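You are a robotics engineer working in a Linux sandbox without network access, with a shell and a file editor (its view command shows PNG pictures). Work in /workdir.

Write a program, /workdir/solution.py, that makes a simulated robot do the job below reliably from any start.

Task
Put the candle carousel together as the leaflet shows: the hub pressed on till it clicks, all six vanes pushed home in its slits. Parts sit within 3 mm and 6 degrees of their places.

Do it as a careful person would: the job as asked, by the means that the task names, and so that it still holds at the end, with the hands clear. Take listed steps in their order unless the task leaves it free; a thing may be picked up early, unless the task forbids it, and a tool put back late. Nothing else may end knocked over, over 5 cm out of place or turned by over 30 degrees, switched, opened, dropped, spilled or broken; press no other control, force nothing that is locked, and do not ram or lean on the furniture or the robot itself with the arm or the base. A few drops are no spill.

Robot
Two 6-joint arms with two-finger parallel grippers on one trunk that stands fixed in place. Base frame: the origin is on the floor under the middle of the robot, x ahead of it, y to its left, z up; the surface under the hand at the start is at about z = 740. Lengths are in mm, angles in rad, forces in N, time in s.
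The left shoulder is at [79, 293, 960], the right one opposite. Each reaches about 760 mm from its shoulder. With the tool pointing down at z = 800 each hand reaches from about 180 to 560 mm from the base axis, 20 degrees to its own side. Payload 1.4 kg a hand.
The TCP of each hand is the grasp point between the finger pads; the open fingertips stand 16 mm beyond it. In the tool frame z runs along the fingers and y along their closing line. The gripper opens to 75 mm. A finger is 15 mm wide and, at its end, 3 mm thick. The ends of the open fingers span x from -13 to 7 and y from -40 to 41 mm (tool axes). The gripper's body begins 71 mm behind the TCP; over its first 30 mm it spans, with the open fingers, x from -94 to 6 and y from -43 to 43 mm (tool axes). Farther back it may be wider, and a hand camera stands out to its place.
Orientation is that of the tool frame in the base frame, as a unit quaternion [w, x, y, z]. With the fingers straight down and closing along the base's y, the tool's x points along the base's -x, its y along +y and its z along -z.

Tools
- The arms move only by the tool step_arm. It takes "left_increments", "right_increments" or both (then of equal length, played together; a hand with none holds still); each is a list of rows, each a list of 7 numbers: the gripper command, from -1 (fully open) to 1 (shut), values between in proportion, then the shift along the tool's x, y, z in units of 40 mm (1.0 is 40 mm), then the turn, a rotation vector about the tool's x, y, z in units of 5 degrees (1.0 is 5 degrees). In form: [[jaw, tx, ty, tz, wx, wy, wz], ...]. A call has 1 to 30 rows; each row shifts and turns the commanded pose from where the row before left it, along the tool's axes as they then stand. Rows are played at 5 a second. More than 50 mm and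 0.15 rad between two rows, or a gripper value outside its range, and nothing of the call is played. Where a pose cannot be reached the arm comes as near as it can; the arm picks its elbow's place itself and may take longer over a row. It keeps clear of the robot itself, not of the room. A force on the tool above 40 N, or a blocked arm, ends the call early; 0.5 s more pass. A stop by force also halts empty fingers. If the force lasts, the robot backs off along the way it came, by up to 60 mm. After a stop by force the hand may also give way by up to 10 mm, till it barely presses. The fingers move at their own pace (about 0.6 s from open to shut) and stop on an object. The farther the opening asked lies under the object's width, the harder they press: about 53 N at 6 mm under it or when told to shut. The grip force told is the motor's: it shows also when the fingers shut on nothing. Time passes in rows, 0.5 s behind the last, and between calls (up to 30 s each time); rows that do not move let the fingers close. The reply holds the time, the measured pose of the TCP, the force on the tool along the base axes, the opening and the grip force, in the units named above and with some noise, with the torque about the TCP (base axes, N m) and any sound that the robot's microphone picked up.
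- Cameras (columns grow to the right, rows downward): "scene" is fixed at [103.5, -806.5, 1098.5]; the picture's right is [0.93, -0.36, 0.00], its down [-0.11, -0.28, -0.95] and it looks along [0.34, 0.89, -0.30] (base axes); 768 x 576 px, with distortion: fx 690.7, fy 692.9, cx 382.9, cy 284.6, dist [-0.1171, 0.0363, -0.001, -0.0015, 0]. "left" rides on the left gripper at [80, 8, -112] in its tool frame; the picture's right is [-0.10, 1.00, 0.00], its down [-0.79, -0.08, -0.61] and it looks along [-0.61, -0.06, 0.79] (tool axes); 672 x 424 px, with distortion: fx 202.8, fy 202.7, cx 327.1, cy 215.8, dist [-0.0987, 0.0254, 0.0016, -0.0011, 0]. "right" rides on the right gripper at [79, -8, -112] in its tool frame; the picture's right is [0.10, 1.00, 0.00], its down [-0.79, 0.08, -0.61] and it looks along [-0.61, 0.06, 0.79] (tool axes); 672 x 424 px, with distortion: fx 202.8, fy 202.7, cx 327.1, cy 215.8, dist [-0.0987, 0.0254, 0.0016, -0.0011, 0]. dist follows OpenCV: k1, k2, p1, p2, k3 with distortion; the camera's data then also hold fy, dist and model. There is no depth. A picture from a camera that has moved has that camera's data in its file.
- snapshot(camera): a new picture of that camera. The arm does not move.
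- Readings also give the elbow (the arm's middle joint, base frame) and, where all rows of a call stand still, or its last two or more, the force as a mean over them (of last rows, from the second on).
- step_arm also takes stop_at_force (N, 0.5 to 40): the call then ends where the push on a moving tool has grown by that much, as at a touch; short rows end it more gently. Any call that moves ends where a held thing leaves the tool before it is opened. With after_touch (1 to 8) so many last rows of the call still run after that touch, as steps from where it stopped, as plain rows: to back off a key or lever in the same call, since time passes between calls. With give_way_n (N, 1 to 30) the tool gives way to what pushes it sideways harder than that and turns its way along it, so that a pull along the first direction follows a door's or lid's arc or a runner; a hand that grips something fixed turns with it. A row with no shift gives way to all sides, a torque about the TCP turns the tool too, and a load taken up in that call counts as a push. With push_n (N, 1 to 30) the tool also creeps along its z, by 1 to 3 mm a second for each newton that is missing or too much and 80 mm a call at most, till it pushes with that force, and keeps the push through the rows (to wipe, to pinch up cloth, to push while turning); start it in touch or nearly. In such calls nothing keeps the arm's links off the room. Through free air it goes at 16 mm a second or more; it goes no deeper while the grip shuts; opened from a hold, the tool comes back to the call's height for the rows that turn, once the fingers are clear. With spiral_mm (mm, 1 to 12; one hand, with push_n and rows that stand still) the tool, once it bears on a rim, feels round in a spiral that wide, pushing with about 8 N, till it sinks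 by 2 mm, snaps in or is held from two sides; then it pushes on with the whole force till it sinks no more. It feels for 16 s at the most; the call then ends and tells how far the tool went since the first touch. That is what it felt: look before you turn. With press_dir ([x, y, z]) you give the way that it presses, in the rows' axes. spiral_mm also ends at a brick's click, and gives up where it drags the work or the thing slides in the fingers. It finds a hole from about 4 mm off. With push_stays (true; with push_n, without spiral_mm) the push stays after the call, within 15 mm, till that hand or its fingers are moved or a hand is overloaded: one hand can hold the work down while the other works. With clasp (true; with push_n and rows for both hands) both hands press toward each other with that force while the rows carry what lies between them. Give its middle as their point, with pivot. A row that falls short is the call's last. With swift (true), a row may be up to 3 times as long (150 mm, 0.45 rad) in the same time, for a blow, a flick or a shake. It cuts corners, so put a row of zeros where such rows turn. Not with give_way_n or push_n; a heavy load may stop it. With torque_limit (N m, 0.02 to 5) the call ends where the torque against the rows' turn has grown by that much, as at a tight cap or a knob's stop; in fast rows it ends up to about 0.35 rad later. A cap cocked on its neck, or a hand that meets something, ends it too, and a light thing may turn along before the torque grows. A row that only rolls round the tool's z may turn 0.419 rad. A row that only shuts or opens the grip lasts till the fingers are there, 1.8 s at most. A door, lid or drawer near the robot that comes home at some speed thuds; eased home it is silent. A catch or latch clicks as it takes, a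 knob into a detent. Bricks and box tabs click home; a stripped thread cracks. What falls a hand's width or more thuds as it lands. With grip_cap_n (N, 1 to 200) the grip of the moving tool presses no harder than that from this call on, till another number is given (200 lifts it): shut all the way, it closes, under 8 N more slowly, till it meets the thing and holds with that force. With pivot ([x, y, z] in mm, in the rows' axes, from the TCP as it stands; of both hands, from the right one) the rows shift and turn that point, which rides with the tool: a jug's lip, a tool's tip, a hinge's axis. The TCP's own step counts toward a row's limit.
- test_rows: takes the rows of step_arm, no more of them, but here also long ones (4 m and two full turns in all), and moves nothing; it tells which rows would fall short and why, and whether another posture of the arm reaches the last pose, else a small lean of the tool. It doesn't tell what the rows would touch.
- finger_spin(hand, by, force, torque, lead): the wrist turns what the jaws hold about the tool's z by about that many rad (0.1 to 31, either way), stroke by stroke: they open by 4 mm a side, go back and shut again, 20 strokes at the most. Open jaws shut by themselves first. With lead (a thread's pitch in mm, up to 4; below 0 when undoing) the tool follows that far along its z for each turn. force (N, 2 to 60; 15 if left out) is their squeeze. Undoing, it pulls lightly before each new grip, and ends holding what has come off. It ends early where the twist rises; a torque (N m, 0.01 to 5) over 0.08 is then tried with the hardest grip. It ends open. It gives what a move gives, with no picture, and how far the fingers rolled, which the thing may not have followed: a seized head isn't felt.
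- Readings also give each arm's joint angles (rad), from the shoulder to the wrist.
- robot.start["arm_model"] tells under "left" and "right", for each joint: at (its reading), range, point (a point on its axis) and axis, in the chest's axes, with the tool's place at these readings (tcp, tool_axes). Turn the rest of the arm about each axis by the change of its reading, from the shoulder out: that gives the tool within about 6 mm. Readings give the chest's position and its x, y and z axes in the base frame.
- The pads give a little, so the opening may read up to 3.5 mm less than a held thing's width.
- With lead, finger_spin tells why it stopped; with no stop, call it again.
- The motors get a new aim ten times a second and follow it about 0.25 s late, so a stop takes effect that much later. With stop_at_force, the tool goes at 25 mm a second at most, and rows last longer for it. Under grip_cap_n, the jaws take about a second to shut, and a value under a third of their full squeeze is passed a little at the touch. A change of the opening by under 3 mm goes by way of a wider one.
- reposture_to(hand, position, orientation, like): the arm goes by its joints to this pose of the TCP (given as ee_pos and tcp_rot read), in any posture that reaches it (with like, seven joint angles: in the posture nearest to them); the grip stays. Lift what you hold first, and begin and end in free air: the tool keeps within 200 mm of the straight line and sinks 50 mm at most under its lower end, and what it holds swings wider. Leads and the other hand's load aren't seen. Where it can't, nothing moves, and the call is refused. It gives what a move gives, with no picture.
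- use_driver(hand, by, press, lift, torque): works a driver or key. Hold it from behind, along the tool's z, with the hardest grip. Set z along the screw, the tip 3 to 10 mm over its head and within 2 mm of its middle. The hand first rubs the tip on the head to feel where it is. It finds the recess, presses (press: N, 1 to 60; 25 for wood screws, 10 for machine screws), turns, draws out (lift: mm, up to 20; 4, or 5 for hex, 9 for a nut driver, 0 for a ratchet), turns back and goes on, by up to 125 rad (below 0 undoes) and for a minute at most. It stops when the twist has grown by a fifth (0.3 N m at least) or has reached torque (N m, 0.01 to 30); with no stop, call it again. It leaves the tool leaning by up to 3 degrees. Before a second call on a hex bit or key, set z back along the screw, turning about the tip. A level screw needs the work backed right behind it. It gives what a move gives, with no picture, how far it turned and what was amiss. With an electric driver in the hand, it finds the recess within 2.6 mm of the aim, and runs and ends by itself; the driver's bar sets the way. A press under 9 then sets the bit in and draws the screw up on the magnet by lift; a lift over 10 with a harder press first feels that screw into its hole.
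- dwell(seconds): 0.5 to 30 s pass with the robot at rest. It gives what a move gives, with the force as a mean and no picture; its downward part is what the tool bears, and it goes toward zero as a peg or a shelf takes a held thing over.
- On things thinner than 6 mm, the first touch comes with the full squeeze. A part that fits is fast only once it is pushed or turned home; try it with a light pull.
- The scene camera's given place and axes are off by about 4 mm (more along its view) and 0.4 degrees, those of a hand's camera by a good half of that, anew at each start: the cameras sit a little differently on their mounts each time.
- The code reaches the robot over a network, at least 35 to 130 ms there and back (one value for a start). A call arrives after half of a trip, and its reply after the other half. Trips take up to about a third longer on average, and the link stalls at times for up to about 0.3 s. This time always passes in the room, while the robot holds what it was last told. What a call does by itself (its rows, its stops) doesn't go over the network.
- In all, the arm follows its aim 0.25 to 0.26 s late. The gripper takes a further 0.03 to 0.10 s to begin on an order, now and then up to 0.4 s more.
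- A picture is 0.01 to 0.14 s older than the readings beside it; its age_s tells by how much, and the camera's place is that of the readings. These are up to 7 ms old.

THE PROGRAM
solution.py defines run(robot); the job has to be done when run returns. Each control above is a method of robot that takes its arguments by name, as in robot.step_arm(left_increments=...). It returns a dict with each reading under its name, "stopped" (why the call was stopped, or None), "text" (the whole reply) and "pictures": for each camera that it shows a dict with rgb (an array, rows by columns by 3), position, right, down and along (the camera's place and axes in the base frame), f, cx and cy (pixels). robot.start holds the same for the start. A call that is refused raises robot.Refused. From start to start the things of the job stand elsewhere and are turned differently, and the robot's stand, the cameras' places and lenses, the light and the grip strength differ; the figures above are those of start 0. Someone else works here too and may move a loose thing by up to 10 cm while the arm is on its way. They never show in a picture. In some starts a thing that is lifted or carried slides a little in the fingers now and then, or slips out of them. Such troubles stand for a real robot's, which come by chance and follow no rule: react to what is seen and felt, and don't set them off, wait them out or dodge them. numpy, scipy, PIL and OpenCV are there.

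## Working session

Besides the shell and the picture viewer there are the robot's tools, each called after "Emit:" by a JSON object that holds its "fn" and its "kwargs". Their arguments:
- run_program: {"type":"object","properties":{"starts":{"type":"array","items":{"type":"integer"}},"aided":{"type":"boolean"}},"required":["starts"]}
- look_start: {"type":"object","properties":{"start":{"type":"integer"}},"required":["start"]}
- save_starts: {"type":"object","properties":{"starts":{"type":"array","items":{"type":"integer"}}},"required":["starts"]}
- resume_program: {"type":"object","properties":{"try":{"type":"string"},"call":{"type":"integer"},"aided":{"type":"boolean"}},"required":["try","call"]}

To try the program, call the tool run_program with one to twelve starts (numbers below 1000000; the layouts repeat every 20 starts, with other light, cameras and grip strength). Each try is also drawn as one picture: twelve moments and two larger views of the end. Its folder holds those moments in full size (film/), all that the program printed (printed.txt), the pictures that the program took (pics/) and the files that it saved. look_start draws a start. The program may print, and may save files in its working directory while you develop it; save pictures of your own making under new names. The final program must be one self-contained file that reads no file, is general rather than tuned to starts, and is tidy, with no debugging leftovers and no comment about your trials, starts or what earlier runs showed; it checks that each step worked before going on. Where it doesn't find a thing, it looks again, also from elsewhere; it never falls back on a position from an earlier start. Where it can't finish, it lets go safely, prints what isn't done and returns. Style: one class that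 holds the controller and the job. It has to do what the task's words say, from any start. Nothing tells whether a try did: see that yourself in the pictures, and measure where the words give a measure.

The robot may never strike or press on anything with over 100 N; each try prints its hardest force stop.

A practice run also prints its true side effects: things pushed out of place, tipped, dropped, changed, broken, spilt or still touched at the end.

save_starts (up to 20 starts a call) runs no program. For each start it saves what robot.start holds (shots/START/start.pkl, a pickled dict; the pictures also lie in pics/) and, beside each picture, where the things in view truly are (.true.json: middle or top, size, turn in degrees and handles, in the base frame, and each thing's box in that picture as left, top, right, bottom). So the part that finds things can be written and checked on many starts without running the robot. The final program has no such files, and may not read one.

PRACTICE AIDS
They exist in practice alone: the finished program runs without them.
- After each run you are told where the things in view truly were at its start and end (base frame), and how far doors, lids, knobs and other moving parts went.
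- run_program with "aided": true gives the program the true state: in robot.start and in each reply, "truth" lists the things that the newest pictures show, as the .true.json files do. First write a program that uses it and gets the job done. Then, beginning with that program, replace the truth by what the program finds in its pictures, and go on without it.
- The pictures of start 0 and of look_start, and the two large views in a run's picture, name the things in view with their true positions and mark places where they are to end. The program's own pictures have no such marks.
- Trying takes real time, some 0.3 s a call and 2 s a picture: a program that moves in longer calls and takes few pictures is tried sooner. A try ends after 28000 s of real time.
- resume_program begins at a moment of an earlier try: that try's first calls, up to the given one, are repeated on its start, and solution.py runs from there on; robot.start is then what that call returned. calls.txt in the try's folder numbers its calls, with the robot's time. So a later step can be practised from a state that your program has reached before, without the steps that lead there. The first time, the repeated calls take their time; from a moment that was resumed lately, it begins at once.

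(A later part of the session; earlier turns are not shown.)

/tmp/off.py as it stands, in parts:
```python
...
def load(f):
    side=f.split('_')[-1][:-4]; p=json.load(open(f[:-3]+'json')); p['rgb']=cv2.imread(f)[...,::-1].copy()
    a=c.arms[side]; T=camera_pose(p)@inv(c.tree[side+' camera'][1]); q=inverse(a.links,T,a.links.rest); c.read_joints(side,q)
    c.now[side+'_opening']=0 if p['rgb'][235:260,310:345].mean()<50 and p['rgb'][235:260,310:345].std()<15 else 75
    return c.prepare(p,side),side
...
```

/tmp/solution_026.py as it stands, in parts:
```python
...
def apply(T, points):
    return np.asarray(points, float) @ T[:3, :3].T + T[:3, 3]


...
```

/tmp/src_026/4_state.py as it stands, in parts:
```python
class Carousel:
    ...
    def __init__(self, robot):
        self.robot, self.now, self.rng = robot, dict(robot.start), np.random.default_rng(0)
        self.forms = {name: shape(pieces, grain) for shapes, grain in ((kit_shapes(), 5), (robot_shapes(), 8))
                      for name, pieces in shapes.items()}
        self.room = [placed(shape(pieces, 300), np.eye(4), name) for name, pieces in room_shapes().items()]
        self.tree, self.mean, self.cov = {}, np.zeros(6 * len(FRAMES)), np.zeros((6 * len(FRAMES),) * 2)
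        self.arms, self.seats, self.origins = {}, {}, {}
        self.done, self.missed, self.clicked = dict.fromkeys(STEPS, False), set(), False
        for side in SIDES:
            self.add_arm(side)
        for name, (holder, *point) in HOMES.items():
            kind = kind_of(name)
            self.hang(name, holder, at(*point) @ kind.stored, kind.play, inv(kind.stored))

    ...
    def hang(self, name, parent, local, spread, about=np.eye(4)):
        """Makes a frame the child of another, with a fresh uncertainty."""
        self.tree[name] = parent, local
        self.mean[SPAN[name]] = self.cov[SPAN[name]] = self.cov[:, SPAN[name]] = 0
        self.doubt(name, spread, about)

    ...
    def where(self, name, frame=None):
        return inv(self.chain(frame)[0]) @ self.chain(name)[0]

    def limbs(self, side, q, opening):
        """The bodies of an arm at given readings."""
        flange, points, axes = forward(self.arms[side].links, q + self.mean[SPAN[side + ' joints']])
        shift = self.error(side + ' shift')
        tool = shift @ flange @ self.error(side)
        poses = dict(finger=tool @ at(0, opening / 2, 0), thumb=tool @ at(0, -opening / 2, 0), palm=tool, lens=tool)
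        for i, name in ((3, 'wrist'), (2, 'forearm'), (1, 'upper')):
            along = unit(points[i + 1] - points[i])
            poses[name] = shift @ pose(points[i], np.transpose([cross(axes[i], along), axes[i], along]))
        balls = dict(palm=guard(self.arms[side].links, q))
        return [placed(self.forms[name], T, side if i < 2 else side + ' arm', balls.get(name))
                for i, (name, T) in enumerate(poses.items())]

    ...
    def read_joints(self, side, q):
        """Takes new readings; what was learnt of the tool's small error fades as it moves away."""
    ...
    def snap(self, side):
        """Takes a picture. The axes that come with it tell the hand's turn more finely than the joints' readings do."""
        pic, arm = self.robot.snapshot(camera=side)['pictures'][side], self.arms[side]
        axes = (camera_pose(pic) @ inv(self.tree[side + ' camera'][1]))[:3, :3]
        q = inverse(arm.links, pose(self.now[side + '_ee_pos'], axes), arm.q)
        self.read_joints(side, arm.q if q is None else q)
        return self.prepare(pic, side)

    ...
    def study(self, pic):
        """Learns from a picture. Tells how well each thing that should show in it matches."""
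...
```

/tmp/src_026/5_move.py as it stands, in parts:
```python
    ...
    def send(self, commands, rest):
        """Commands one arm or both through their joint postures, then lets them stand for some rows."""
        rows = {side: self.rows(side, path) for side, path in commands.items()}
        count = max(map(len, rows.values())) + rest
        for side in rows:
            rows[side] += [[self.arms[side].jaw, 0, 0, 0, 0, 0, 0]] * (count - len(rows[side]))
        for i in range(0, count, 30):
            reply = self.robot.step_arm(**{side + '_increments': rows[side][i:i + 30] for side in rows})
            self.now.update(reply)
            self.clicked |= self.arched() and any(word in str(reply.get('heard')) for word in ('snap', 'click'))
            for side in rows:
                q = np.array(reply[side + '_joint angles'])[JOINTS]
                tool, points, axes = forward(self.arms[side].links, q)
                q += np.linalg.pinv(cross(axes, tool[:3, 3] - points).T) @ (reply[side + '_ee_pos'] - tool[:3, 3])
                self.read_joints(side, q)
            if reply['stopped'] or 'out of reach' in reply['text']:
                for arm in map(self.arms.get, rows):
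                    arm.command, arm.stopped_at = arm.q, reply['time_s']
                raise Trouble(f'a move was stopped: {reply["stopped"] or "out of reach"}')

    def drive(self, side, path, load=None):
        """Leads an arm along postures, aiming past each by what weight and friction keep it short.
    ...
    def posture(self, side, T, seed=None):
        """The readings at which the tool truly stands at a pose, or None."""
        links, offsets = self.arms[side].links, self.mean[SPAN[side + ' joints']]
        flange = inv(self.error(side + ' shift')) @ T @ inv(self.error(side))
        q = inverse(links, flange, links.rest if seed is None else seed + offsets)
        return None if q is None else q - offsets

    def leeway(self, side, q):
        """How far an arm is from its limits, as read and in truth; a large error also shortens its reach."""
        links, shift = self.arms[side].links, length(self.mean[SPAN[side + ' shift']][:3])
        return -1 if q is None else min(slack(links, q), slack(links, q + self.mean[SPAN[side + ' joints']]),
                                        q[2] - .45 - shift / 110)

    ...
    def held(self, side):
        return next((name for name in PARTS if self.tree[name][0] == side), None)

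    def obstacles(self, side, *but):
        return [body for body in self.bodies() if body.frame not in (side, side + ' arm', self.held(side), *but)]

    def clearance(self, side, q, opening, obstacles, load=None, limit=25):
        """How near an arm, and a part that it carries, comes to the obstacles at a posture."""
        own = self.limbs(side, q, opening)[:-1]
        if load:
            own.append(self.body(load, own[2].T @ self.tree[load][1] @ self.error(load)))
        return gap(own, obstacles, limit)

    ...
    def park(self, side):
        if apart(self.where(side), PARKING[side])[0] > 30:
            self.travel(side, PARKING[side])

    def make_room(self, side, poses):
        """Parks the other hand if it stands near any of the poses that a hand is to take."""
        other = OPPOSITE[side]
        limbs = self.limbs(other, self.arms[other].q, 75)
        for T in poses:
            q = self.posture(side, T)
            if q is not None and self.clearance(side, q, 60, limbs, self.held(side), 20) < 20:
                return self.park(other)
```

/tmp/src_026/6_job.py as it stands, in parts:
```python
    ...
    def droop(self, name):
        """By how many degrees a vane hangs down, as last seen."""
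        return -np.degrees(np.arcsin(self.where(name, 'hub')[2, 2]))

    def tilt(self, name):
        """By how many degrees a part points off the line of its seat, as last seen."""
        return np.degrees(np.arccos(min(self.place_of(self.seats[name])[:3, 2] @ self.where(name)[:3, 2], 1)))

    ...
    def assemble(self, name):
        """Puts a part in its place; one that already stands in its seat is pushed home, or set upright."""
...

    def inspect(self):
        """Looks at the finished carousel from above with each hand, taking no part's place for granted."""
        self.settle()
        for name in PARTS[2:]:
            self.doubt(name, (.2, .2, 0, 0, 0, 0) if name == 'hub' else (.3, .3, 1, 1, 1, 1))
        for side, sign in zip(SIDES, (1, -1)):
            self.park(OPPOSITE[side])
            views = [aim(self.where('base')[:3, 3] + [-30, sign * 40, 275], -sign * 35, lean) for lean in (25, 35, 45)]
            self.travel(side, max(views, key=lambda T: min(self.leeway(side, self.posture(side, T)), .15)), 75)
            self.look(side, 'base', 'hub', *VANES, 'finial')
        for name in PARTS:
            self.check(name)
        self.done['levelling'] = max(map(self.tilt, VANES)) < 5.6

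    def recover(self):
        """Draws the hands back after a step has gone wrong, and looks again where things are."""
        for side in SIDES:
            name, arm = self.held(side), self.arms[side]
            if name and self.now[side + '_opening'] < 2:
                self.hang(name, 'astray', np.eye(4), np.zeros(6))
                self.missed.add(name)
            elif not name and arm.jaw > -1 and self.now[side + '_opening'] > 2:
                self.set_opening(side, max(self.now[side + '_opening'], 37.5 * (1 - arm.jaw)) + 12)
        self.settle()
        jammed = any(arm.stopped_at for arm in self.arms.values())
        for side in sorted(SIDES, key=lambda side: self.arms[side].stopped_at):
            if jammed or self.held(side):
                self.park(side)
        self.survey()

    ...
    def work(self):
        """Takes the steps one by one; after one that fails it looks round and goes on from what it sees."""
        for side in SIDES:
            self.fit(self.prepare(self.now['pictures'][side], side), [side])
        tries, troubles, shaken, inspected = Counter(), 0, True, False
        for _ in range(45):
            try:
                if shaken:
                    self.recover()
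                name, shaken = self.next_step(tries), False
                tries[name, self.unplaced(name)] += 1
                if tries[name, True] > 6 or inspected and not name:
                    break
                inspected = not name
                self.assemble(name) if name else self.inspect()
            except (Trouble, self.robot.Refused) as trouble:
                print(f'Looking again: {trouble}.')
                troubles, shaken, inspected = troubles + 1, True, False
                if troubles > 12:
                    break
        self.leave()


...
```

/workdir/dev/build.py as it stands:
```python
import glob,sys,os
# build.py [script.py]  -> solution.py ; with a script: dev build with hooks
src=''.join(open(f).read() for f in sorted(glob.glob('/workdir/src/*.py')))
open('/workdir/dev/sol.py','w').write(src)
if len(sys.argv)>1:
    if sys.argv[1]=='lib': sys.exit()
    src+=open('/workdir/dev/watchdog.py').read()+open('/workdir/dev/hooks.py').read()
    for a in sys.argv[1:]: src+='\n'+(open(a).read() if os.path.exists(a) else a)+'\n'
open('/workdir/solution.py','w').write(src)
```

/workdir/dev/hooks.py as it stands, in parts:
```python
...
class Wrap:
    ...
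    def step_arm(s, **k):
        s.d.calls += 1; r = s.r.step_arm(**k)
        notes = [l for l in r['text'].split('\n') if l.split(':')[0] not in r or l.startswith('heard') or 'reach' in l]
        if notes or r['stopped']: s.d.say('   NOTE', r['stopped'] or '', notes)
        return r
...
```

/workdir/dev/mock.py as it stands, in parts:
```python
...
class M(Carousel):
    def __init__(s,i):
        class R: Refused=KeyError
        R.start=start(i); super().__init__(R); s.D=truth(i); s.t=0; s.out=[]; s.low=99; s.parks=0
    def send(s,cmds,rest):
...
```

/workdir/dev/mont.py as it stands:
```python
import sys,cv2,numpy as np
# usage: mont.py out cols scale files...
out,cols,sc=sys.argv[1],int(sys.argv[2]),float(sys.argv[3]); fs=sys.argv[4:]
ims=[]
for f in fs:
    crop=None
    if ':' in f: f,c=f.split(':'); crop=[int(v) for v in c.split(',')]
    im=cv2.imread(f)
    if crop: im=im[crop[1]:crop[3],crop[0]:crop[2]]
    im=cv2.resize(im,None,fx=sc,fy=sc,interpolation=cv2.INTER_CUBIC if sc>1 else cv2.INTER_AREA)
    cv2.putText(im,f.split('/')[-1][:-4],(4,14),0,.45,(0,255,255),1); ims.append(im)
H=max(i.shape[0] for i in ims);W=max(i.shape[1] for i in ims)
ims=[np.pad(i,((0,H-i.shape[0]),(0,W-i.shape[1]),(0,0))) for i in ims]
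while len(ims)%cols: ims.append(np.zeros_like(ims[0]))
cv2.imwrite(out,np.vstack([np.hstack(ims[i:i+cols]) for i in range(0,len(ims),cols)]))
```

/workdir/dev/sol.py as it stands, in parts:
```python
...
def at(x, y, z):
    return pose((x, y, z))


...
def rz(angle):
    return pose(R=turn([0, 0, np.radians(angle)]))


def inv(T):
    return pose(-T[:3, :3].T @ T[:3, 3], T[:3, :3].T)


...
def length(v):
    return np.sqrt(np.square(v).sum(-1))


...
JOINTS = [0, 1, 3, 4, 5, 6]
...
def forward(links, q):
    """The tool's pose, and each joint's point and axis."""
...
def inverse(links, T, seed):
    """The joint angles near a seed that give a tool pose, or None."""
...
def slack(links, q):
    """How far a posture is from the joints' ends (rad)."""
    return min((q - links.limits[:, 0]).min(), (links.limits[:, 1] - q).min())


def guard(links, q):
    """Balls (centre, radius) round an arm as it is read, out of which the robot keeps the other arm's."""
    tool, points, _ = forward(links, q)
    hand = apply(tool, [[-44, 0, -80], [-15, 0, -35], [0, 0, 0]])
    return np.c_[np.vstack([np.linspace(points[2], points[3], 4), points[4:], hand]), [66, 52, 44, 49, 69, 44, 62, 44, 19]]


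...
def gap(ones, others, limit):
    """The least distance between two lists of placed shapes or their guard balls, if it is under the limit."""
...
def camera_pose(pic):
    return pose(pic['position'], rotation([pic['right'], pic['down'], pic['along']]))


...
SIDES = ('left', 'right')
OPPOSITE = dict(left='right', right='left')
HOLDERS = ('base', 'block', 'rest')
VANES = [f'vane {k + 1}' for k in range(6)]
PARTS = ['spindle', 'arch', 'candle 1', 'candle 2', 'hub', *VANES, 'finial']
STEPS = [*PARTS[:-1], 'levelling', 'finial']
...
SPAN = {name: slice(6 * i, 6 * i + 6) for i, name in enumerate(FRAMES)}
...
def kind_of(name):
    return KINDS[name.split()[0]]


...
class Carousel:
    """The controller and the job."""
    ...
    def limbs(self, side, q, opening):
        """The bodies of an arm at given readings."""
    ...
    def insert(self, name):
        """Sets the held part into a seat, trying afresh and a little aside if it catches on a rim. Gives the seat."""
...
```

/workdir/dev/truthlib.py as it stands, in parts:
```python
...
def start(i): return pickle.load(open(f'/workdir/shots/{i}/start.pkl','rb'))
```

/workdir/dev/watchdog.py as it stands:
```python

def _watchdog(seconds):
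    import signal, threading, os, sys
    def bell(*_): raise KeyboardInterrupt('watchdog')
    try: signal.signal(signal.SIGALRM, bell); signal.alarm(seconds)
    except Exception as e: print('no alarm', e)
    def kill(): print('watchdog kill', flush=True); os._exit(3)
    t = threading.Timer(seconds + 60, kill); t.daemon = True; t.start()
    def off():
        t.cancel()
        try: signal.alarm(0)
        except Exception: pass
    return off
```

```bash
cd /workdir; cat > /tmp/q205.py <<'EOF'
import sys,json,glob,pickle; sys.path.insert(0,'/workdir/dev')
from sol import *
np.set_printoptions(precision=2,suppress=True,linewidth=190)
st=pickle.load(open('shots/205/start.pkl','rb'))
class R: start=st
c=Carousel(R)
print(c.arms['right'].links.limits.T)
q={s:c.arms[s].links.rest for s in SIDES}
fs=sorted(glob.glob('runs/027_start205/pics/*.json'))
for f in fs[-26:]:
    s='left' if 'left' in f else 'right'
    d=json.load(open(f)); d=d.get('camera',d) if isinstance(d.get('camera'),dict) else d
    T=camera_pose(d)@inv(c.tree[s+' camera'][1])
    r=inverse(c.arms[s].links,T,c.arms[s].links.rest)
    q[s]=r
    g={k:guard(c.arms[k].links,q[k]) for k in SIDES}
    D=length(g['left'][:,None,:3]-g['right'][None,:,:3])-g['left'][:,None,3]-g['right'][None,:,3]
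    print(f[-14:],T[:3,3].round(),'z',T[:3,2],r,round(slack(c.arms[s].links,r),2),'guard',D.min().round(),np.unravel_index(D.argmin(),D.shape))
EOF
python3 /tmp/q205.py; cat runs/027_start205/pics/355_right.json | head -c 900; grep -n "def gap" -A22 src/1_geometry.py; cat dev/resume.py | head -30
```

```text
[[-2.58 -1.54  0.03 -1.54  0.03 -2.06]
 [ 3.02  2.06  3.05  1.54  3.11  2.06]]
262_right.json [ 287.   -8. 1002.] z [-0.25  0.88 -0.41] [ 0.55  0.02  2.    0.57  0.5  -0.91] 0.46 guard 162.0 (np.int64(6), np.int64(7))
265_right.json [ 463. -148.  817.] z [ 0.05  0.27 -0.96] [ 0.35  0.69  1.54  0.77  1.33 -1.04] 0.77 guard 256.0 (np.int64(6), np.int64(4))
268_right.json [ 465. -146.  788.] z [ 0.04  0.27 -0.96] [ 0.36  0.75  1.55  0.7   1.33 -1.03] 0.84 guard 261.0 (np.int64(6), np.int64(4))
274_right.json [ 465. -138.  792.] z [ 0.04  0.27 -0.96] [ 0.37  0.75  1.54  0.71  1.33 -1.01] 0.82 guard 252.0 (np.int64(6), np.int64(4))
278_right.json [327.  -2. 927.] z [ 0.61 -0.12 -0.78] [1.09 0.47 1.57 0.88 2.21 0.04] 0.65 guard 38.0 (np.int64(6), np.int64(4))
/281_left.json [ 457.  147. 1019.] z [ 0.35 -0.19 -0.92] [ 0.36  0.4   1.19  1.14  1.52 -0.14] 0.4 guard 78.0 (np.int64(6), np.int64(4))
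283_right.json [341.  10. 926.] z [ 0.62 -0.11 -0.78] [1.07 0.52 1.48 0.89 2.21 0.02] 0.65 guard 62.0 (np.int64(6), np.int64(4))
/284_left.json [ 457.  147. 1019.] z [ 0.36 -0.19 -0.92] [ 0.36  0.4   1.2   1.14  1.52 -0.14] 0.4 guard 62.0 (np.int64(6), np.int64(4))
297_right.json [350.  22. 927.] z [ 0.61 -0.1  -0.79] [1.06 0.57 1.4  0.91 2.19 0.01] 0.62 guard 49.0 (np.int64(6), np.int64(4))
/298_left.json [ 457.  147. 1019.] z [ 0.36 -0.19 -0.92] [ 0.36  0.4   1.19  1.14  1.52 -0.14] 0.4 guard 50.0 (np.int64(6), np.int64(4))
302_right.json [338.  13. 928.] z [ 0.6  -0.14 -0.79] [1.07 0.55 1.43 0.96 2.21 0.08] 0.58 guard 59.0 (np.int64(6), np.int64(4))
/303_left.json [ 457.  147. 1019.] z [ 0.36 -0.19 -0.92] [ 0.36  0.4   1.19  1.14  1.52 -0.14] 0.4 guard 59.0 (np.int64(6), np.int64(4))
310_right.json [350.  23. 927.] z [ 0.6  -0.11 -0.79] [1.06 0.58 1.38 0.93 2.19 0.02] 0.6 guard 48.0 (np.int64(6), np.int64(4))
/311_left.json [ 457.  147. 1019.] z [ 0.35 -0.19 -0.92] [ 0.36  0.4   1.19  1.14  1.52 -0.14] 0.4 guard 48.0 (np.int64(6), np.int64(4))
314_right.json [331.  -1. 926.] z [ 0.61 -0.1  -0.79] [1.07 0.46 1.58 0.85 2.19 0.01] 0.68 guard 74.0 (np.int64(6), np.int64(4))
/316_left.json [ 457.  145. 1017.] z [ 0.35 -0.19 -0.92] [ 0.37  0.4   1.2   1.13  1.52 -0.14] 0.4 guard 73.0 (np.int64(6), np.int64(4))
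319_right.json [340.  15. 927.] z [ 0.61 -0.09 -0.79] [1.08 0.52 1.48 0.88 2.19 0.  ] 0.66 guard 62.0 (np.int64(6), np.int64(4))
/320_left.json [ 457.  145. 1017.] z [ 0.35 -0.19 -0.92] [ 0.37  0.4   1.2   1.13  1.52 -0.14] 0.4 guard 62.0 (np.int64(6), np.int64(4))
332_right.json [348.  26. 928.] z [ 0.61 -0.1  -0.79] [ 1.07  0.58  1.39  0.92  2.19 -0.  ] 0.62 guard 51.0 (np.int64(6), np.int64(4))
/333_left.json [ 456.  145. 1017.] z [ 0.35 -0.19 -0.92] [ 0.37  0.41  1.2   1.13  1.52 -0.14] 0.4 guard 51.0 (np.int64(6), np.int64(4))
337_right.json [338.  14. 927.] z [ 0.6  -0.12 -0.79] [1.07 0.54 1.44 0.93 2.19 0.05] 0.6 guard 59.0 (np.int64(6), np.int64(4))
/338_left.json [ 456.  145. 1017.] z [ 0.35 -0.19 -0.92] [ 0.37  0.41  1.2   1.13  1.52 -0.14] 0.4 guard 59.0 (np.int64(6), np.int64(4))
348_right.json [343.  34. 926.] z [ 0.58 -0.2  -0.79] [1.08 0.72 1.16 1.15 2.22 0.22] 0.39 guard 44.0 (np.int64(6), np.int64(4))
/349_left.json [ 457.  145. 1017.] z [ 0.35 -0.19 -0.92] [ 0.37  0.41  1.2   1.13  1.52 -0.14] 0.4 guard 45.0 (np.int64(6), np.int64(4))
355_right.json [348.  42. 928.] z [ 0.55 -0.24 -0.8 ] [1.07 0.83 0.96 1.29 2.21 0.27] 0.24 guard 33.0 (np.int64(6), np.int64(4))
/356_left.json [ 457.  145. 1017.] z [ 0.35 -0.19 -0.92] [ 0.37  0.41  1.2   1.13  1.52 -0.14] 0.4 guard 33.0 (np.int64(6), np.int64(4))
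{"position": [240.2, 5.2, 1004.5], "right": [-0.5969, 0.5562, -0.5783], "down": [0.1252, 0.7765, 0.6176], "along": [0.7925, 0.2962, -0.5331], "f": 202.8, "cx": 327.1, "cy": 215.8, "fy": 202.7, "dist": [-0.0987, 0.0254, 0.0016, -0.0011, 0], "model": "radial", "age_s": 0.049}267:def gap(ones, others, limit):
268-    """The least distance between two lists of placed shapes or their guard balls, if it is under the limit."""
269-    for a, b in product(*([body.balls for body in group if body.balls is not None] for group in (ones, others))):
270-        limit = min(limit, (length(a[:, None, :3] - b[:, :3]) - a[:, 3:] - b[:, 3]).min())
271-    a, b = np.array([body.box for body in ones])[:, None], np.array([body.box for body in others])
272-    bounds = (np.abs(a - b)[..., 0, :] - (a + b)[..., 1, :]).max(-1)
273-    for i, j in sorted(zip(*np.nonzero(bounds < limit)), key=lambda pair: bounds[pair]):
274-        for one, two in ((ones[i], others[j]), (others[j], ones[i])) if bounds[i, j] < limit else ():
275-            form, points = one.form, apply(inv(one.T) @ two.T, two.form.skin)
276-            points = points[(np.abs(points - form.centre) < form.half + limit).all(1)]
277-            heights = form.walls[:, :3] @ points.T + form.walls[:, 3:]
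278-            limit = np.maximum.reduceat(heights, form.cuts).min(initial=limit)
279-    return limit
280-
281-
# resume.py ck_file script.py -> dev build that starts from that checkpoint
import sys,zlib,base64,os
s=base64.b64encode(zlib.compress(open(sys.argv[1],'rb').read())).decode()
open('/tmp/state.py','w').write(f"STATE = '{s}'\n"); os.system('python3 /workdir/dev/build.py /tmp/state.py '+' '.join(sys.argv[2:]))
```

```bash
cd /workdir; P=runs/027_start205/pics; python3 dev/mont.py /tmp/m1.png 3 0.75 $P/297_right.png $P/310_right.png $P/332_right.png $P/337_right.png $P/348_right.png $P/355_right.png $P/338_left.png $P/349_left.png $P/356_left.png; sed -n 225,330p runs/027_start205/calls.txt | awk '{printf "%s:%s%s ", $1,$2,($4=="snapshot"?"S":"")}'; cat /tmp/off.py | head -60
```

```text
225:323.4 226:324.5 227:325.7 228:325.7S 229:326.0S 230:327.6 231:332.1 232:332.1S 233:334.5 234:334.5S 235:336.3 236:337.2 237:338.6 238:340.8 239:341.9 240:342.0S 241:346.2 242:352.2 243:352.2S 244:355.6 245:359.1 246:359.2S 247:361.0 248:361.0S 249:361.3S 250:362.5 251:363.4 252:364.4 253:365.4 254:366.3 255:367.3 256:368.2 257:369.2 258:370.4 259:371.3 260:372.3 261:372.3S 262:372.6S 263:374.8 264:375.7 265:376.7 266:376.7S 267:377.0S 268:378.2 269:379.2 270:380.2 271:381.2 272:382.1 273:383.1 274:383.1S 275:383.4S 276:385.4 277:386.8 278:386.9S 279:389.9 280:390.0S 281:391.5 282:391.6S 283:391.8S 284:393.0 285:394.0 286:394.9 287:395.9 288:396.8 289:397.8 290:398.8 291:399.7 292:400.7 293:401.6 294:402.8 295:402.8S 296:403.1S 297:405.3 298:406.3 299:407.2 300:407.3S 301:407.6S 302:409.2 303:410.1 304:411.1 305:412.0 306:413.0 307:414.0 308:414.9 309:415.9 310:416.0S 311:416.2S 312:417.6 313:418.6 314:419.5 315:420.4 316:421.4 317:421.5S 318:421.8S 319:423.2 320:424.1 321:424.9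 322:426.2 323:427.7 324:430.1 325:431.3 326:432.2 327:433.5 328:434.3 329:435.2 330:436.0 import sys,glob,json,pickle,re; sys.path.insert(0,'/workdir/dev')
from sol import *
np.set_printoptions(precision=1,suppress=True,linewidth=200)
n,first=int(sys.argv[1]),int(sys.argv[2]); H=eval(sys.argv[3]); hubyaw=float(sys.argv[4]); fin=int(sys.argv[5])
class R: start=pickle.load(open(f'/workdir/shots/{n}/start.pkl','rb'))
c=Carousel(R)
for s in SIDES: c.fit(c.prepare(c.now['pictures'][s],s),[s])
for k,(x,y,a) in zip(HOLDERS,H): c.hang(k,None,at(x,y,740)@rz(a),(8,8,0,0,0,2))
fs=sorted(glob.glob(f'/workdir/runs/025_start{n}/pics/*.png'),key=lambda f:int(f.split('/')[-1].split('_')[0]))
def load(f):
    side=f.split('_')[-1][:-4]; p=json.load(open(f[:-3]+'json')); p['rgb']=cv2.imread(f)[...,::-1].copy()
    a=c.arms[side]; T=camera_pose(p)@inv(c.tree[side+' camera'][1]); q=inverse(a.links,T,a.links.rest); c.read_joints(side,q)
    c.now[side+'_opening']=0 if p['rgb'][235:260,310:345].mean()<50 and p['rgb'][235:260,310:345].std()<15 else 75
    return c.prepare(p,side),side
built=False; ims=[]
for f in fs:
    k=int(f.split('/')[-1].split('_')[0])
    if k==0 or 9<k<first: continue
    pic,side=load(f)
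    if k<10: print(k,{a:round(float(b),2) for a,b in c.study(pic).items()}); continue
    if not built:
        built=True
        for nm in PARTS[:-1]:
            kind=kind_of(nm); seat=kind.seats[int(nm[-1])-1 if ' ' in nm else 0]
            if nm=='hub': seat=(seat[0],seat[1]@rz(hubyaw))
            c.seats[nm]=seat; c.hang(nm,seat[0],seat[1]@kind.droop,(.3,.3,1.5,1.5,1.5,2) if nm in VANES else (.2,.2,.2,.3,.3,1))
        c.find_heading(pic)
    if k>=fin and 'finial' not in c.seats: c.seats['finial']=KINDS['finial'].seats[0]; c.hang('finial',*c.seats['finial'],(.3,.3,1,1,1,1))
    c.rock(1)
    for v in VANES: c.doubt(v,(0,0,1,0,0,0))
    sc=c.study(pic)
    if np.mean([sc.get(v,.8) for v in VANES])<.6: c.find_heading(pic); sc=c.study(pic); print('heading')
    print(k,side[0],c.now[side+'_opening'],'hub',c.where('hub','base')[:3,3],f"{bearing(c.outward('vane 1')):.0f} q{sc.get('hub',0):.2f}/{min(sc.values(),default=0):.2f}",'droop',np.array([c.droop(v) for v in VANES]),'out',np.array([c.standing_out(v,c.place_of(c.seats[v])) for v in VANES]),flush=True)
```

View /tmp/m1.png

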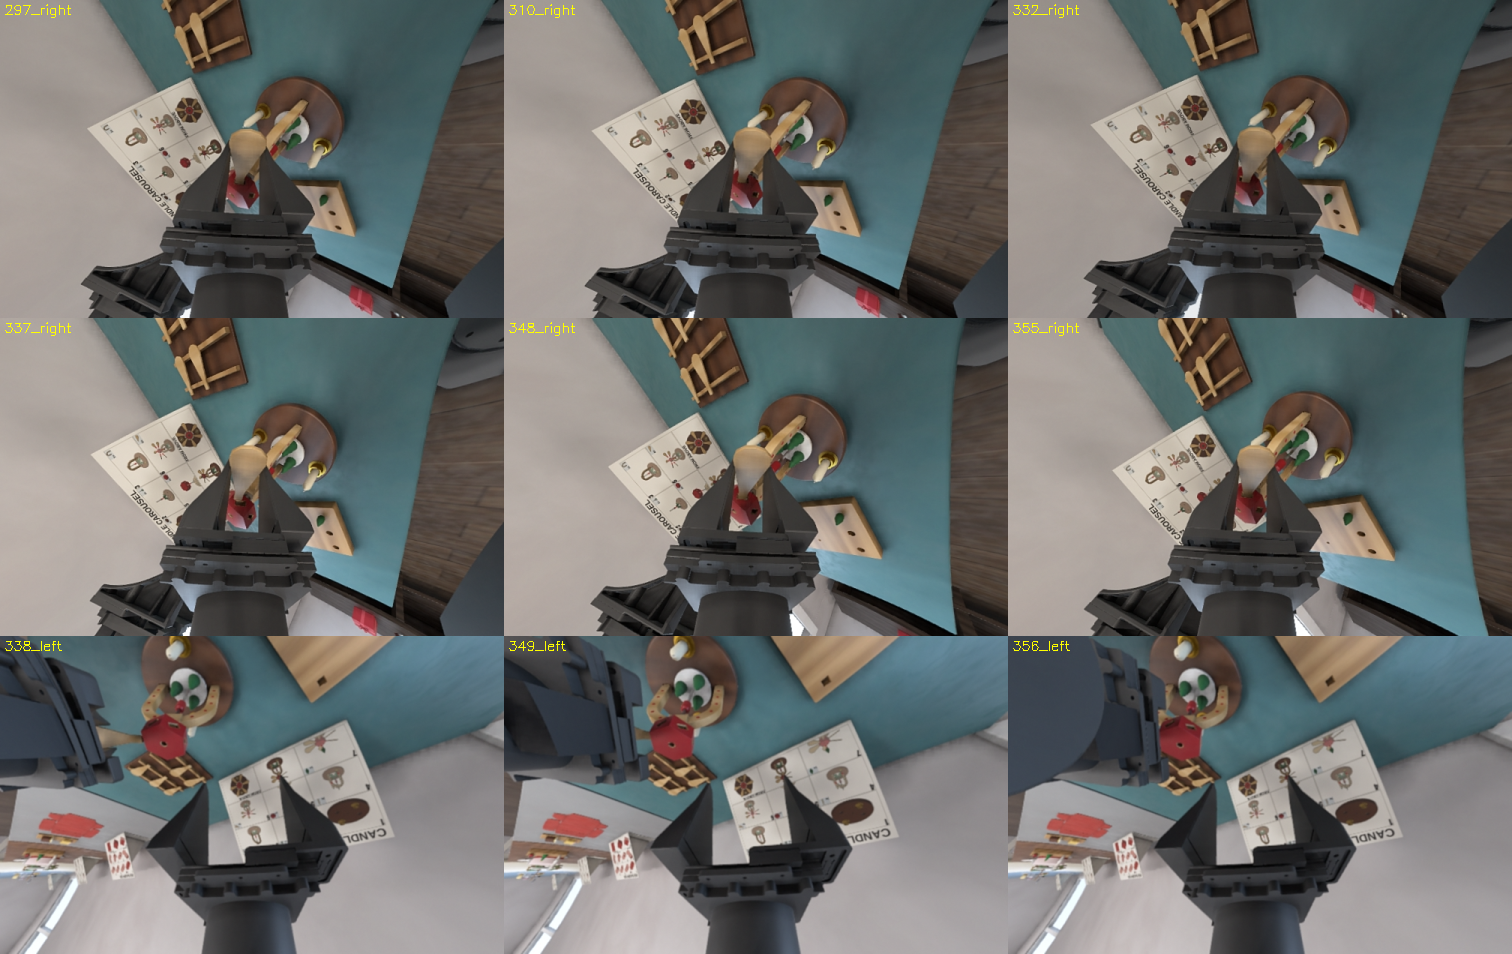

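```bash
cd /workdir; cat > solution.py <<'EOF'
import numpy as np
from scipy.spatial.transform import Rotation


def run(robot):
    now = dict(robot.start)
    print(now['text'])

    def go(side, shift, jaw=-1):
        w, x, y, z = now[side + '_tcp_rot']
        local = Rotation.from_quat([x, y, z, w]).inv().apply(shift) / 40
        reply = robot.step_arm(**{side + '_increments': [[jaw, *local.tolist(), 0, 0, 0]]})
        now.update(reply)
        print('>>>', side, shift, reply['stopped'], reply[side + '_ee_pos'], reply[side + '_joint angles'])
        print('   ', [line for line in reply['text'].split('\n') if not line.startswith(('left_', 'right_', 'chest', 'time'))])

    go('left', [0, 0, 0])
    go('right', [0, 0, 0])
    for d in (1, 4, 12, 25):
        go('left', [d, d, 0])
    go('right', [0, 0, 0])
    go('right', [-3, 0, 4])
EOF
```

```text
(no output)
```

Emit:
{"fn": "resume_program", "kwargs": {"try": "027_start205", "call": 339, "aided": true}}

```text
start 205: the program ran to its end; ended at 449 s after 8 calls; force stops 0; side effects: none; picture: runs/029_start205/film.png
truly, at the start (base frame, mm): carousel base middle [398.0, 73.0, 758.0], turned -129.0 degrees; tree spindle middle [442.0, 361.0, 834.0], turned -79.0 degrees; carousel arch middle [528.0, 337.0, 824.0], turned -79.0 degrees; finial middle [361.0, 249.0, 773.0], turned -79.0 degrees; small candle middle [340.0, 363.0, 780.0], turned -79.0 degrees; small candle middle [350.0, 306.0, 780.0], turned -79.0 degrees; carousel vane middle [468.0, -126.0, 762.0], turned -97.0 degrees; carousel vane middle [449.0, -232.0, 762.0], turned -100.0 degrees; carousel vane middle [530.0, -136.0, 762.0], turned -99.0 degrees; carousel vane middle [515.0, -243.0, 762.0],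 turned -96.0 degrees; carousel vane middle [592.0, -145.0, 762.0], turned -101.0 degrees; carousel vane middle [577.0, -252.0, 762.0], turned -98.0 degrees; slotted hub middle [444.0, 270.0, 774.0], turned -79.0 degrees; carousel parts block middle [434.0, 319.0, 751.0], turned -79.0 degrees; vane rest middle [521.0, -191.0, 750.0], turned -99.0 degrees
truly, at the end (base frame, mm): carousel base middle [398.0, 73.0, 758.0], turned -129.0 degrees; tree spindle middle [398.0, 73.0, 835.0], turned -142.0 degrees; carousel arch middle [398.0, 73.0, 824.0], turned 51.0 degrees; finial middle [361.0, 249.0, 773.0], turned -79.0 degrees; small candle middle [348.0, 112.0, 794.0], turned -123.0 degrees; small candle middle [448.0, 33.0, 794.0], turned 0.0 degrees; carousel vane middle [356.0, 40.0, 919.0], turned -143.0 degrees; carousel vane middle [449.0, -232.0, 762.0], turned -100.0 degrees; carousel vane middle [530.0, -136.0, 762.0], turned -99.0 degrees; carousel vane middle [515.0, -243.0, 762.0], turned -96.0 degrees; carousel vane middle [592.0, -145.0, 762.0], turned -101.0 degrees; carousel vane middle [577.0, -252.0, 762.0], turned -98.0 degrees; slotted hub middle [398.0, 73.0, 923.0], turned -141.0 degrees; carousel parts block middle [434.0, 319.0, 751.0], turned -79.0 degrees; vane rest middle [521.0, -191.0, 750.0], turned -99.0 degrees; candle carousel leaflet middle [758.0, 111.0, 873.0], turned -91.0 degrees
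time_s: 443.3
left_ee_pos: [406.2, 237.2, 1044.6]
left_tcp_rot: [0.186, 0.161, 0.969, -0.024]
left_contact_force: [2.4, -1.3, -0.4]
left_wrist_torque: [0.0, 0.04, 0.0]
left_opening: 75.1
left_grip_force: 0.0
left_joint angles: [0.176, 0.152, 0.0, 1.407, 1.208, 1.527, -0.143]
left_elbow: [121.0, 287.2, 1222.3]
right_ee_pos: [350.6, 43.4, 930.3]
right_tcp_rot: [0.203, -0.363, 0.879, -0.235]
right_contact_force: [1.6, 3.2, 0.4]
right_wrist_torque: [0.0, 0.05, 0.02]
right_opening: 74.8
right_grip_force: 0.1
right_joint angles: [1.066, 0.897, 0.0, 0.827, 1.391, 2.201, 0.274]
right_elbow: [169.2, -101.8, 1125.3]
right hand out of reach, approached as far as the arm can: row 1 (row 1: the arm would meet the other arm; short by 8.0 mm and 0.017 rad)
right joints allow a turn about the tool's z of: [0.0, -2.443]
chest position: [0.0, 0.0, 960.0]
chest axes: [[1.0, 0.0, 0.0], [0.0, 1.0, 0.0], [0.0, 0.0, 1.0]]
>>> left [0, 0, 0] None [406.2, 237.2, 1044.6] [0.176, 0.152, 0.0, 1.407, 1.208, 1.527, -0.143]
    ["left joints allow a turn about the tool's z of: [0.0, -2.269]"]
>>> right [0, 0, 0] None [350.6, 43.4, 930.3] [1.066, 0.897, 0.0, 0.827, 1.391, 2.201, 0.274]
    ["right joints allow a turn about the tool's z of: [0.0, -2.443]"]
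>>> left [1, 1, 0] None [406.3, 238.3, 1044.2] [0.175, 0.152, 0.0, 1.407, 1.208, 1.527, -0.145]
    ["left joints allow a turn about the tool's z of: [0.0, -2.269]"]
>>> left [4, 4, 0] None [410.7, 243.3, 1045.0] [0.159, 0.162, 0.0, 1.393, 1.208, 1.525, -0.159]
    ["left joints allow a turn about the tool's z of: [0.349, -2.269]"]
>>> left [12, 12, 0] None [423.8, 255.6, 1045.1] [0.119, 0.204, 0.0, 1.342, 1.215, 1.513, -0.195]
    ["left joints allow a turn about the tool's z of: [0.873, -2.269]"]
>>> left [25, 25, 0] None [449.3, 280.7, 1044.3] [0.044, 0.302, 0.0, 1.22, 1.241, 1.487, -0.265]
    ["left joints allow a turn about the tool's z of: [1.745, -2.443]"]
>>> right [0, 0, 0] None [350.6, 43.4, 930.4] [1.066, 0.897, 0.0, 0.827, 1.391, 2.201, 0.274]
    ["right joints allow a turn about the tool's z of: [1.745, -2.443]"]
>>> right [-3, 0, 4] None [348.8, 44.2, 934.1] [1.07, 0.897, 0.0, 0.812, 1.407, 2.201, 0.276]
    ["right joints allow a turn about the tool's z of: [1.745, -2.443]"]
```

```bash
cd /workdir; cp solution.py /tmp/diag1.py; cp /tmp/solution_026.py solution.py
```

```text
(no output)
```

```bash
cd /workdir; cat > /tmp/g205.py <<'EOF'
import sys,json,glob,pickle; sys.path.insert(0,'/workdir/dev')
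from sol import *
np.set_printoptions(precision=0,suppress=True,linewidth=190)
st=pickle.load(open('shots/205/start.pkl','rb'))
class R: start=st
c=Carousel(R)
ql=[np.array(v) for v in ([.176,.152,1.407,1.208,1.527,-.143],[0.159,0.162,1.393,1.208,1.525,-0.159],[0.119,0.204,1.342,1.215,1.513,-0.195],[0.044,0.302,1.22,1.241,1.487,-0.265])]
qr=np.array([1.066,.897,.827,1.391,2.201,.274])
L,Rr=c.arms['left'].links,c.arms['right'].links
def G(l,q,s):
    T=forward(l,q)[0]
    return np.vstack([guard(l,q),np.r_[apply(T,[80,8*s,-112]),0]])
for q,roll in zip(ql,(0,.349,.873,1.745)):
  for r in (roll,roll+.175):
    a,b=G(L,q+[0,0,0,0,0,r],1),G(Rr,qr,-1)
    D=length(a[:,None,:3]-b[None,:,:3])-a[:,None,3]-b[None,:,3]
    if r==0: print(D)
    print(round(r,2),'old',D[:9,:9].min().round(),np.unravel_index(D[:9,:9].argmin(),(9,9)),'left cam',D[9],'right cam',D[:,9])
print(gap(c.limbs('left',ql[0],75),c.limbs('right',qr,75),100))
EOF
python3 /tmp/g205.py; grep -n "def robot_shapes" -A22 src/1_geometry.py; grep -l "meet the other" runs/*/printed.txt | head -20
```

```text
[[274. 225. 180. 139. 142. 206. 236. 300. 361. 306.]
 [278. 219. 161. 104. 114. 184. 215. 283. 346. 303.]
 [294. 229. 163.  92. 106. 179. 207. 278. 341. 314.]
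 [313. 247. 178. 102. 117. 187. 208. 278. 340. 331.]
 [300. 232. 159.  77.  70. 137. 148. 216. 275. 293.]
 [304. 235. 159.  72.  50. 120. 130. 199. 259. 281.]
 [288. 219. 145.  60.  14.  80.  81. 148. 206. 247.]
 [306. 238. 166.  85.  14.  75.  69. 133. 189. 245.]
 [337. 271. 202. 127.  42.  96.  81. 140. 194. 263.]
 [338. 270. 198. 117.  66. 143. 159. 228. 289. 298.]]
0 old 14.0 (np.int64(7), np.int64(4)) left cam [338. 270. 198. 117.  66. 143. 159. 228. 289. 298.] right cam [306. 303. 314. 331. 293. 281. 247. 245. 263. 298.]
0.17 old 10.0 (np.int64(7), np.int64(4)) left cam [317. 249. 177.  96.  48. 125. 143. 213. 274. 278.] right cam [306. 303. 314. 331. 293. 281. 247. 240. 256. 278.]
0.35 old 13.0 (np.int64(7), np.int64(4)) left cam [302. 234. 161.  80.  34. 111. 132. 202. 264. 264.] right cam [305. 304. 317. 336. 299. 287. 253. 243. 257. 264.]
0.52 old 11.0 (np.int64(7), np.int64(4)) left cam [282. 213. 140.  58.  17.  94. 117. 188. 250. 246.] right cam [305. 304. 317. 336. 299. 287. 253. 240. 251. 246.]
0.87 old 26.0 (np.int64(7), np.int64(4)) left cam [265. 196. 120.  33.   2.  77. 100. 172. 235. 233.] right cam [301. 306. 324. 346. 314. 302. 269. 253. 262. 233.]
1.05 old 26.0 (np.int64(7), np.int64(4)) left cam [255. 185. 109.  21.   1.  72.  95. 166. 228. 226.] right cam [301. 306. 324. 346. 314. 302. 269. 252. 261. 226.]
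1.75 old 70.0 (np.int64(6), np.int64(4)) left cam [297. 231. 161.  87.  75. 127. 132. 195. 253. 279.] right cam [294. 310. 338. 370. 345. 332. 302. 292. 305. 279.]
1.92 old 70.0 (np.int64(6), np.int64(4)) left cam [310. 245. 178. 107.  95. 146. 147. 209. 265. 295.] right cam [294. 310. 338. 370. 345. 332. 302. 295. 311. 295.]
13.816782500533165
243:def robot_shapes():
244-    """Fingers and palm in the tool's frame, the limbs along z from their upper joint."""
245-    tip = [(6.3, 15.8, 0, 3), (-6.1, 15.8, 0, 3)]
246-    middle = [(5, -5.2, 0, 6.7), (-24.9, -5.2, .6, 6.7)]
247-    root = [(6.8, -55.8, 3.2, 25.4), (-48.8, -31.5, 2.4, 12), (-48.8, -55.8, 4.2, 20)]
248-    finger = [np.array([[x, y, z] for x, z, *ys in rows for y in ys]) for rows in (tip + middle, middle + root)]
249-    finger += [np.array([[x, y, z] for y in (6, 14) for x, z in [(-48, -32), (-94, -56), (-94, -62), (-48, -62)]]),
250-               box(-48, 7, 0, 24, -68, -56)]
251-    palm = [box(-94, 7, -43, 43, -90, -66), lathe([(30, -200), (30, -90)], 12) + [-44, 0, 0],
252-            box(-96, -70, -20, 20, -200, -90)]
253-    pieces = dict(finger=finger, thumb=[points * [1, -1, 1] for points in finger], palm=palm,
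254-                  lens=[box(-20, 75, -12, 12, -126, -114), box(72, 101, -20, 20, -135, -105)],
255-                  wrist=[lathe([(42, -35), (42, 100)], 8)], forearm=[lathe([(40, -35), (36, 270)], 8)],
256-                  upper=[lathe([(45, -40), (45, 300)], 8)])
257-    return {kind: [(points, HAND) for points in group] for kind, group in pieces.items()}
258-
259-
260-def room_shapes():
261-    """What the hands keep off, in the base frame: the table, the robot's stand, the room for the leaflet."""
262-    leaflet = [[x, y, z] for y in (-300, 400) for x, z in [(625, 740), (765, 1010), (900, 1010), (900, 740)]]
263-    return dict(table=[(box(180, 900, -800, 800, 700, TABLE_TOP), TABLE)],
264-                stand=[(box(-200, 172, -460, 460, 700, 862), OTHER)], leaflet=[(np.array(leaflet, float), OTHER)])
265-
runs/029_start205/printed.txt
```

```bash
cd /workdir; python3 - <<'EOF'
def sub(path, old, new):
    s = open(path).read()
    assert s.count(old) == 1, (path, old, s.count(old))
    open(path, 'w').write(s.replace(old, new))
J, S, M = 'src/6_job.py', 'src/4_state.py', 'src/5_move.py'
sub(S, "self.done, self.missed, self.clicked = dict.fromkeys(STEPS, False), set(), False",
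       "self.done, self.missed, self.clicked, self.crowded = dict.fromkeys(STEPS, False), set(), False, False")
sub(S, '"""The bodies of an arm at given readings."""', '"""The bodies of an arm at given readings; its guard is wider once the arms have been in each other\'s way."""')
sub(S, "guard(self.arms[side].links, q))", "guard(self.arms[side].links, q) + [0, 0, 0, 6 * self.crowded])")
sub(M, """                    arm.command, arm.stopped_at = arm.q, reply['time_s']
""", """                    arm.command, arm.stopped_at = arm.q, reply['time_s']
                self.crowded |= 'other arm' in reply['text']
""")
sub(M, """    def make_room(self, side, poses):""", """    def draw_apart(self):
        \"\"\"Where the arms stand close, shifts a hand by the short free way that takes it farthest from the other arm.\"\"\"
        best = -np.inf, None
        for side, other in OPPOSITE.items():
            start, opening = self.arms[side].q, self.now[side + '_opening']
            limbs, things = self.limbs(other, self.arms[other].q, 75), self.obstacles(side, other, other + ' arm')
            if self.clearance(side, start, opening, limbs) >= 25:
                return
            for shift in product((-30, 0, 30), (-30, 0, 30), (0, 30)):
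                goal = self.posture(side, at(*shift) @ self.where(side), start)
                if self.leeway(side, goal) > min(0, self.leeway(side, start)):
                    path = np.linspace(start, goal, 5)
                    rooms = [self.clearance(side, q, opening, things, self.held(side), 12) for q in path]
                    if min(rooms) >= max(rooms[0], 2):
                        merit = 4 * rooms[0] + sum(self.clearance(side, q, opening, limbs, limit=70) for q in path)
                        best = max(best, (merit, (side, path[1:])), key=lambda b: b[0])
        if best[1]:
            self.drive(*best[1], 0)

    def make_room(self, side, poses):""")
sub(J, """        for side in sorted(SIDES, key=lambda side: self.arms[side].stopped_at):
""", """        if jammed:
            self.draw_apart()
        for side in sorted(SIDES, key=lambda side: self.arms[side].stopped_at):
""")
sub(J, """    def inspect(self):
        \"\"\"Looks at the finished carousel from above with each hand, taking no part's place for granted.\"\"\"""",
"""    def inspect(self, droop):
        \"\"\"Looks at the finished carousel from above with each hand; a vane may hang down by so many degrees.\"\"\"""")
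sub(J, "max(map(self.tilt, VANES)) < 5.6", "all(self.droop(name) < droop and self.tilt(name) < 5.7 for name in VANES)")
sub(J, "self.assemble(name) if name else self.inspect()", "self.assemble(name) if name else self.inspect(4.9 + .3 * tries['levelling', False])")
EOF
python3 dev/build.py lib; python3 dev/build.py; cp solution.py /tmp/solution_030.py; nproc
python3 - <<'EOF'
import pickle,zlib,base64
st=pickle.load(open('/workdir/shots/205/start.pkl','rb'))
st={'arm_model':st['arm_model'],'pictures':{s:{k:(v.tolist() if hasattr(v,'tolist') else v) for k,v in st['pictures'][s].items() if k!='rgb'} for s in ('left','right')}}
s=open('/tmp/solution_030.py').read()
s+=f'''

def run(robot):
    import time
    class R:
        start = {{**robot.start, **{st!r}}}
        Refused, step_arm, snapshot = robot.Refused, robot.step_arm, robot.snapshot
    c = Carousel(R)
    for k, (x, y, a) in zip(HOLDERS, ((398, 73, -129), (434, 319, -79), (521, -191, -99))):
        c.hang(k, None, at(x, y, 740) @ rz(a), (1, 1, 0, 0, 0, .5))
    for nm in PARTS[:6]:
        kind = kind_of(nm); seat = kind.seats[int(nm[-1]) - 1 if ' ' in nm else 0]
        if nm == 'hub': seat = (seat[0], seat[1] @ rz(-12))
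        c.seats[nm] = seat; c.hang(nm, seat[0], seat[1] @ kind.droop, (.2, .2, .2, .3, .3, 1))
    print('vane', c.where('vane 1')[:3, 2:].T)
    for side in SIDES:
        q = np.array(robot.start[side + '_joint angles'])[JOINTS]
        c.read_joints(side, q); c.arms[side].command = q; c.arms[side].stopped_at = 1 + (side == 'right')
    c.crowded = True
    for side in SIDES * 2:
        print(side, {{k: round(float(v), 2) for k, v in c.study(c.snap(side)).items()}})
    print('shift', c.mean[SPAN['right shift']][:3], c.mean[SPAN['right joints']], c.leeway('right', c.arms['right'].q))
    for step in (c.draw_apart, lambda: c.park('left'), lambda: c.park('right')):
        t = time.time()
        try:
            step()
        except Trouble as e:
            print('trouble', e)
        print(round(time.time() - t), c.now['left_ee_pos'], c.now['right_ee_pos'])
'''
open('/workdir/solution.py','w').write(s)
EOF
sed 's/super().__init__(R); s.D/super().__init__(R); s.crowded=True; s.D/' dev/mock.py > /tmp/mockc.py
for i in 18 16 5 12; do (timeout 200 python3 /tmp/mockc.py "[$i]" > /tmp/mock_$i.txt 2>&1 &) ; done
```

```text
2
```

Emit:
{"fn": "resume_program", "kwargs": {"try": "027_start205", "call": 339, "aided": true}}

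```text
start 205: the program ran to its end; ended at 455 s after 7 calls; force stops 0; side effects: none; picture: runs/030_start205/film.png
truly, at the start (base frame, mm): carousel base middle [398.0, 73.0, 758.0], turned -129.0 degrees; tree spindle middle [442.0, 361.0, 834.0], turned -79.0 degrees; carousel arch middle [528.0, 337.0, 824.0], turned -79.0 degrees; finial middle [361.0, 249.0, 773.0], turned -79.0 degrees; small candle middle [340.0, 363.0, 780.0], turned -79.0 degrees; small candle middle [350.0, 306.0, 780.0], turned -79.0 degrees; carousel vane middle [468.0, -126.0, 762.0], turned -97.0 degrees; carousel vane middle [449.0, -232.0, 762.0], turned -100.0 degrees; carousel vane middle [530.0, -136.0, 762.0], turned -99.0 degrees; carousel vane middle [515.0, -243.0, 762.0], turned -96.0 degrees; carousel vane middle [592.0, -145.0, 762.0], turned -101.0 degrees; carousel vane middle [577.0, -252.0, 762.0], turned -98.0 degrees; slotted hub middle [444.0, 270.0, 774.0], turned -79.0 degrees; carousel parts block middle [434.0, 319.0, 751.0], turned -79.0 degrees; vane rest middle [521.0, -191.0, 750.0], turned -99.0 degrees
truly, at the end (base frame, mm): carousel base middle [398.0, 73.0, 758.0], turned -129.0 degrees; tree spindle middle [398.0, 73.0, 835.0], turned -142.0 degrees; carousel arch middle [398.0, 73.0, 824.0], turned 51.0 degrees; finial middle [361.0, 249.0, 773.0], turned -79.0 degrees; small candle middle [348.0, 112.0, 794.0], turned -123.0 degrees; small candle middle [448.0, 33.0, 794.0], turned 0.0 degrees; carousel vane middle [356.0, 40.0, 919.0], turned -143.0 degrees; carousel vane middle [449.0, -232.0, 762.0], turned -100.0 degrees; carousel vane middle [530.0, -136.0, 762.0], turned -99.0 degrees; carousel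 vane middle [515.0, -243.0, 762.0], turned -96.0 degrees; carousel vane middle [592.0, -145.0, 762.0], turned -101.0 degrees; carousel vane middle [577.0, -252.0, 762.0], turned -98.0 degrees; slotted hub middle [398.0, 73.0, 923.0], turned -141.0 degrees; carousel parts block middle [434.0, 319.0, 751.0], turned -79.0 degrees; vane rest middle [521.0, -191.0, 750.0], turned -99.0 degrees
vane [[-7.85759423e-01 -6.13246789e-01 -8.06877055e-02]
 [ 3.89062821e+02  6.57628155e+01  9.23000000e+02]]
left {np.str_('block'): 0.93, np.str_('rest'): 0.51, np.str_('arch'): 0.7, np.str_('spindle'): 0.66, np.str_('hub'): 0.69, np.str_('base'): 0.84}
right {np.str_('block'): 0.91, np.str_('vane 6'): 0.9, np.str_('vane 1'): 0.92, np.str_('rest'): 0.81, np.str_('arch'): 0.82, np.str_('spindle'): 0.66, np.str_('hub'): 0.85, np.str_('vane 3'): 0.88, np.str_('base'): 0.9, np.str_('vane 2'): 0.89, np.str_('candle 1'): 0.88}
left {np.str_('block'): 0.93, np.str_('rest'): 0.52, np.str_('arch'): 0.76, np.str_('spindle'): 0.67, np.str_('hub'): 0.75, np.str_('base'): 0.89}
right {np.str_('block'): 0.91, np.str_('vane 6'): 0.89, np.str_('vane 1'): 0.92, np.str_('rest'): 0.81, np.str_('arch'): 0.8, np.str_('spindle'): 0.66, np.str_('hub'): 0.86, np.str_('vane 3'): 0.91, np.str_('base'): 0.9, np.str_('vane 2'): 0.89, np.str_('candle 1'): 0.86}
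shift [4.87680323 0.7852401  1.35129117] [ 0.0068199   0.010284    0.00105239  0.01546669  0.00978123 -0.04316138] 0.1287672774165094
1 [436.9, 269.1, 1076.2] [350.6, 43.4, 930.4]
3 [273.3, 339.4, 1030.9] [350.6, 43.4, 930.4]
4 [273.2, 339.4, 1030.8] [266.9, -339.5, 1032.0]
```

```bash
cd /workdir; cp /tmp/solution_030.py solution.py; cut -c1-1100 /tmp/mock_{18,16,5,12}.txt
```

```text
(no output)
```

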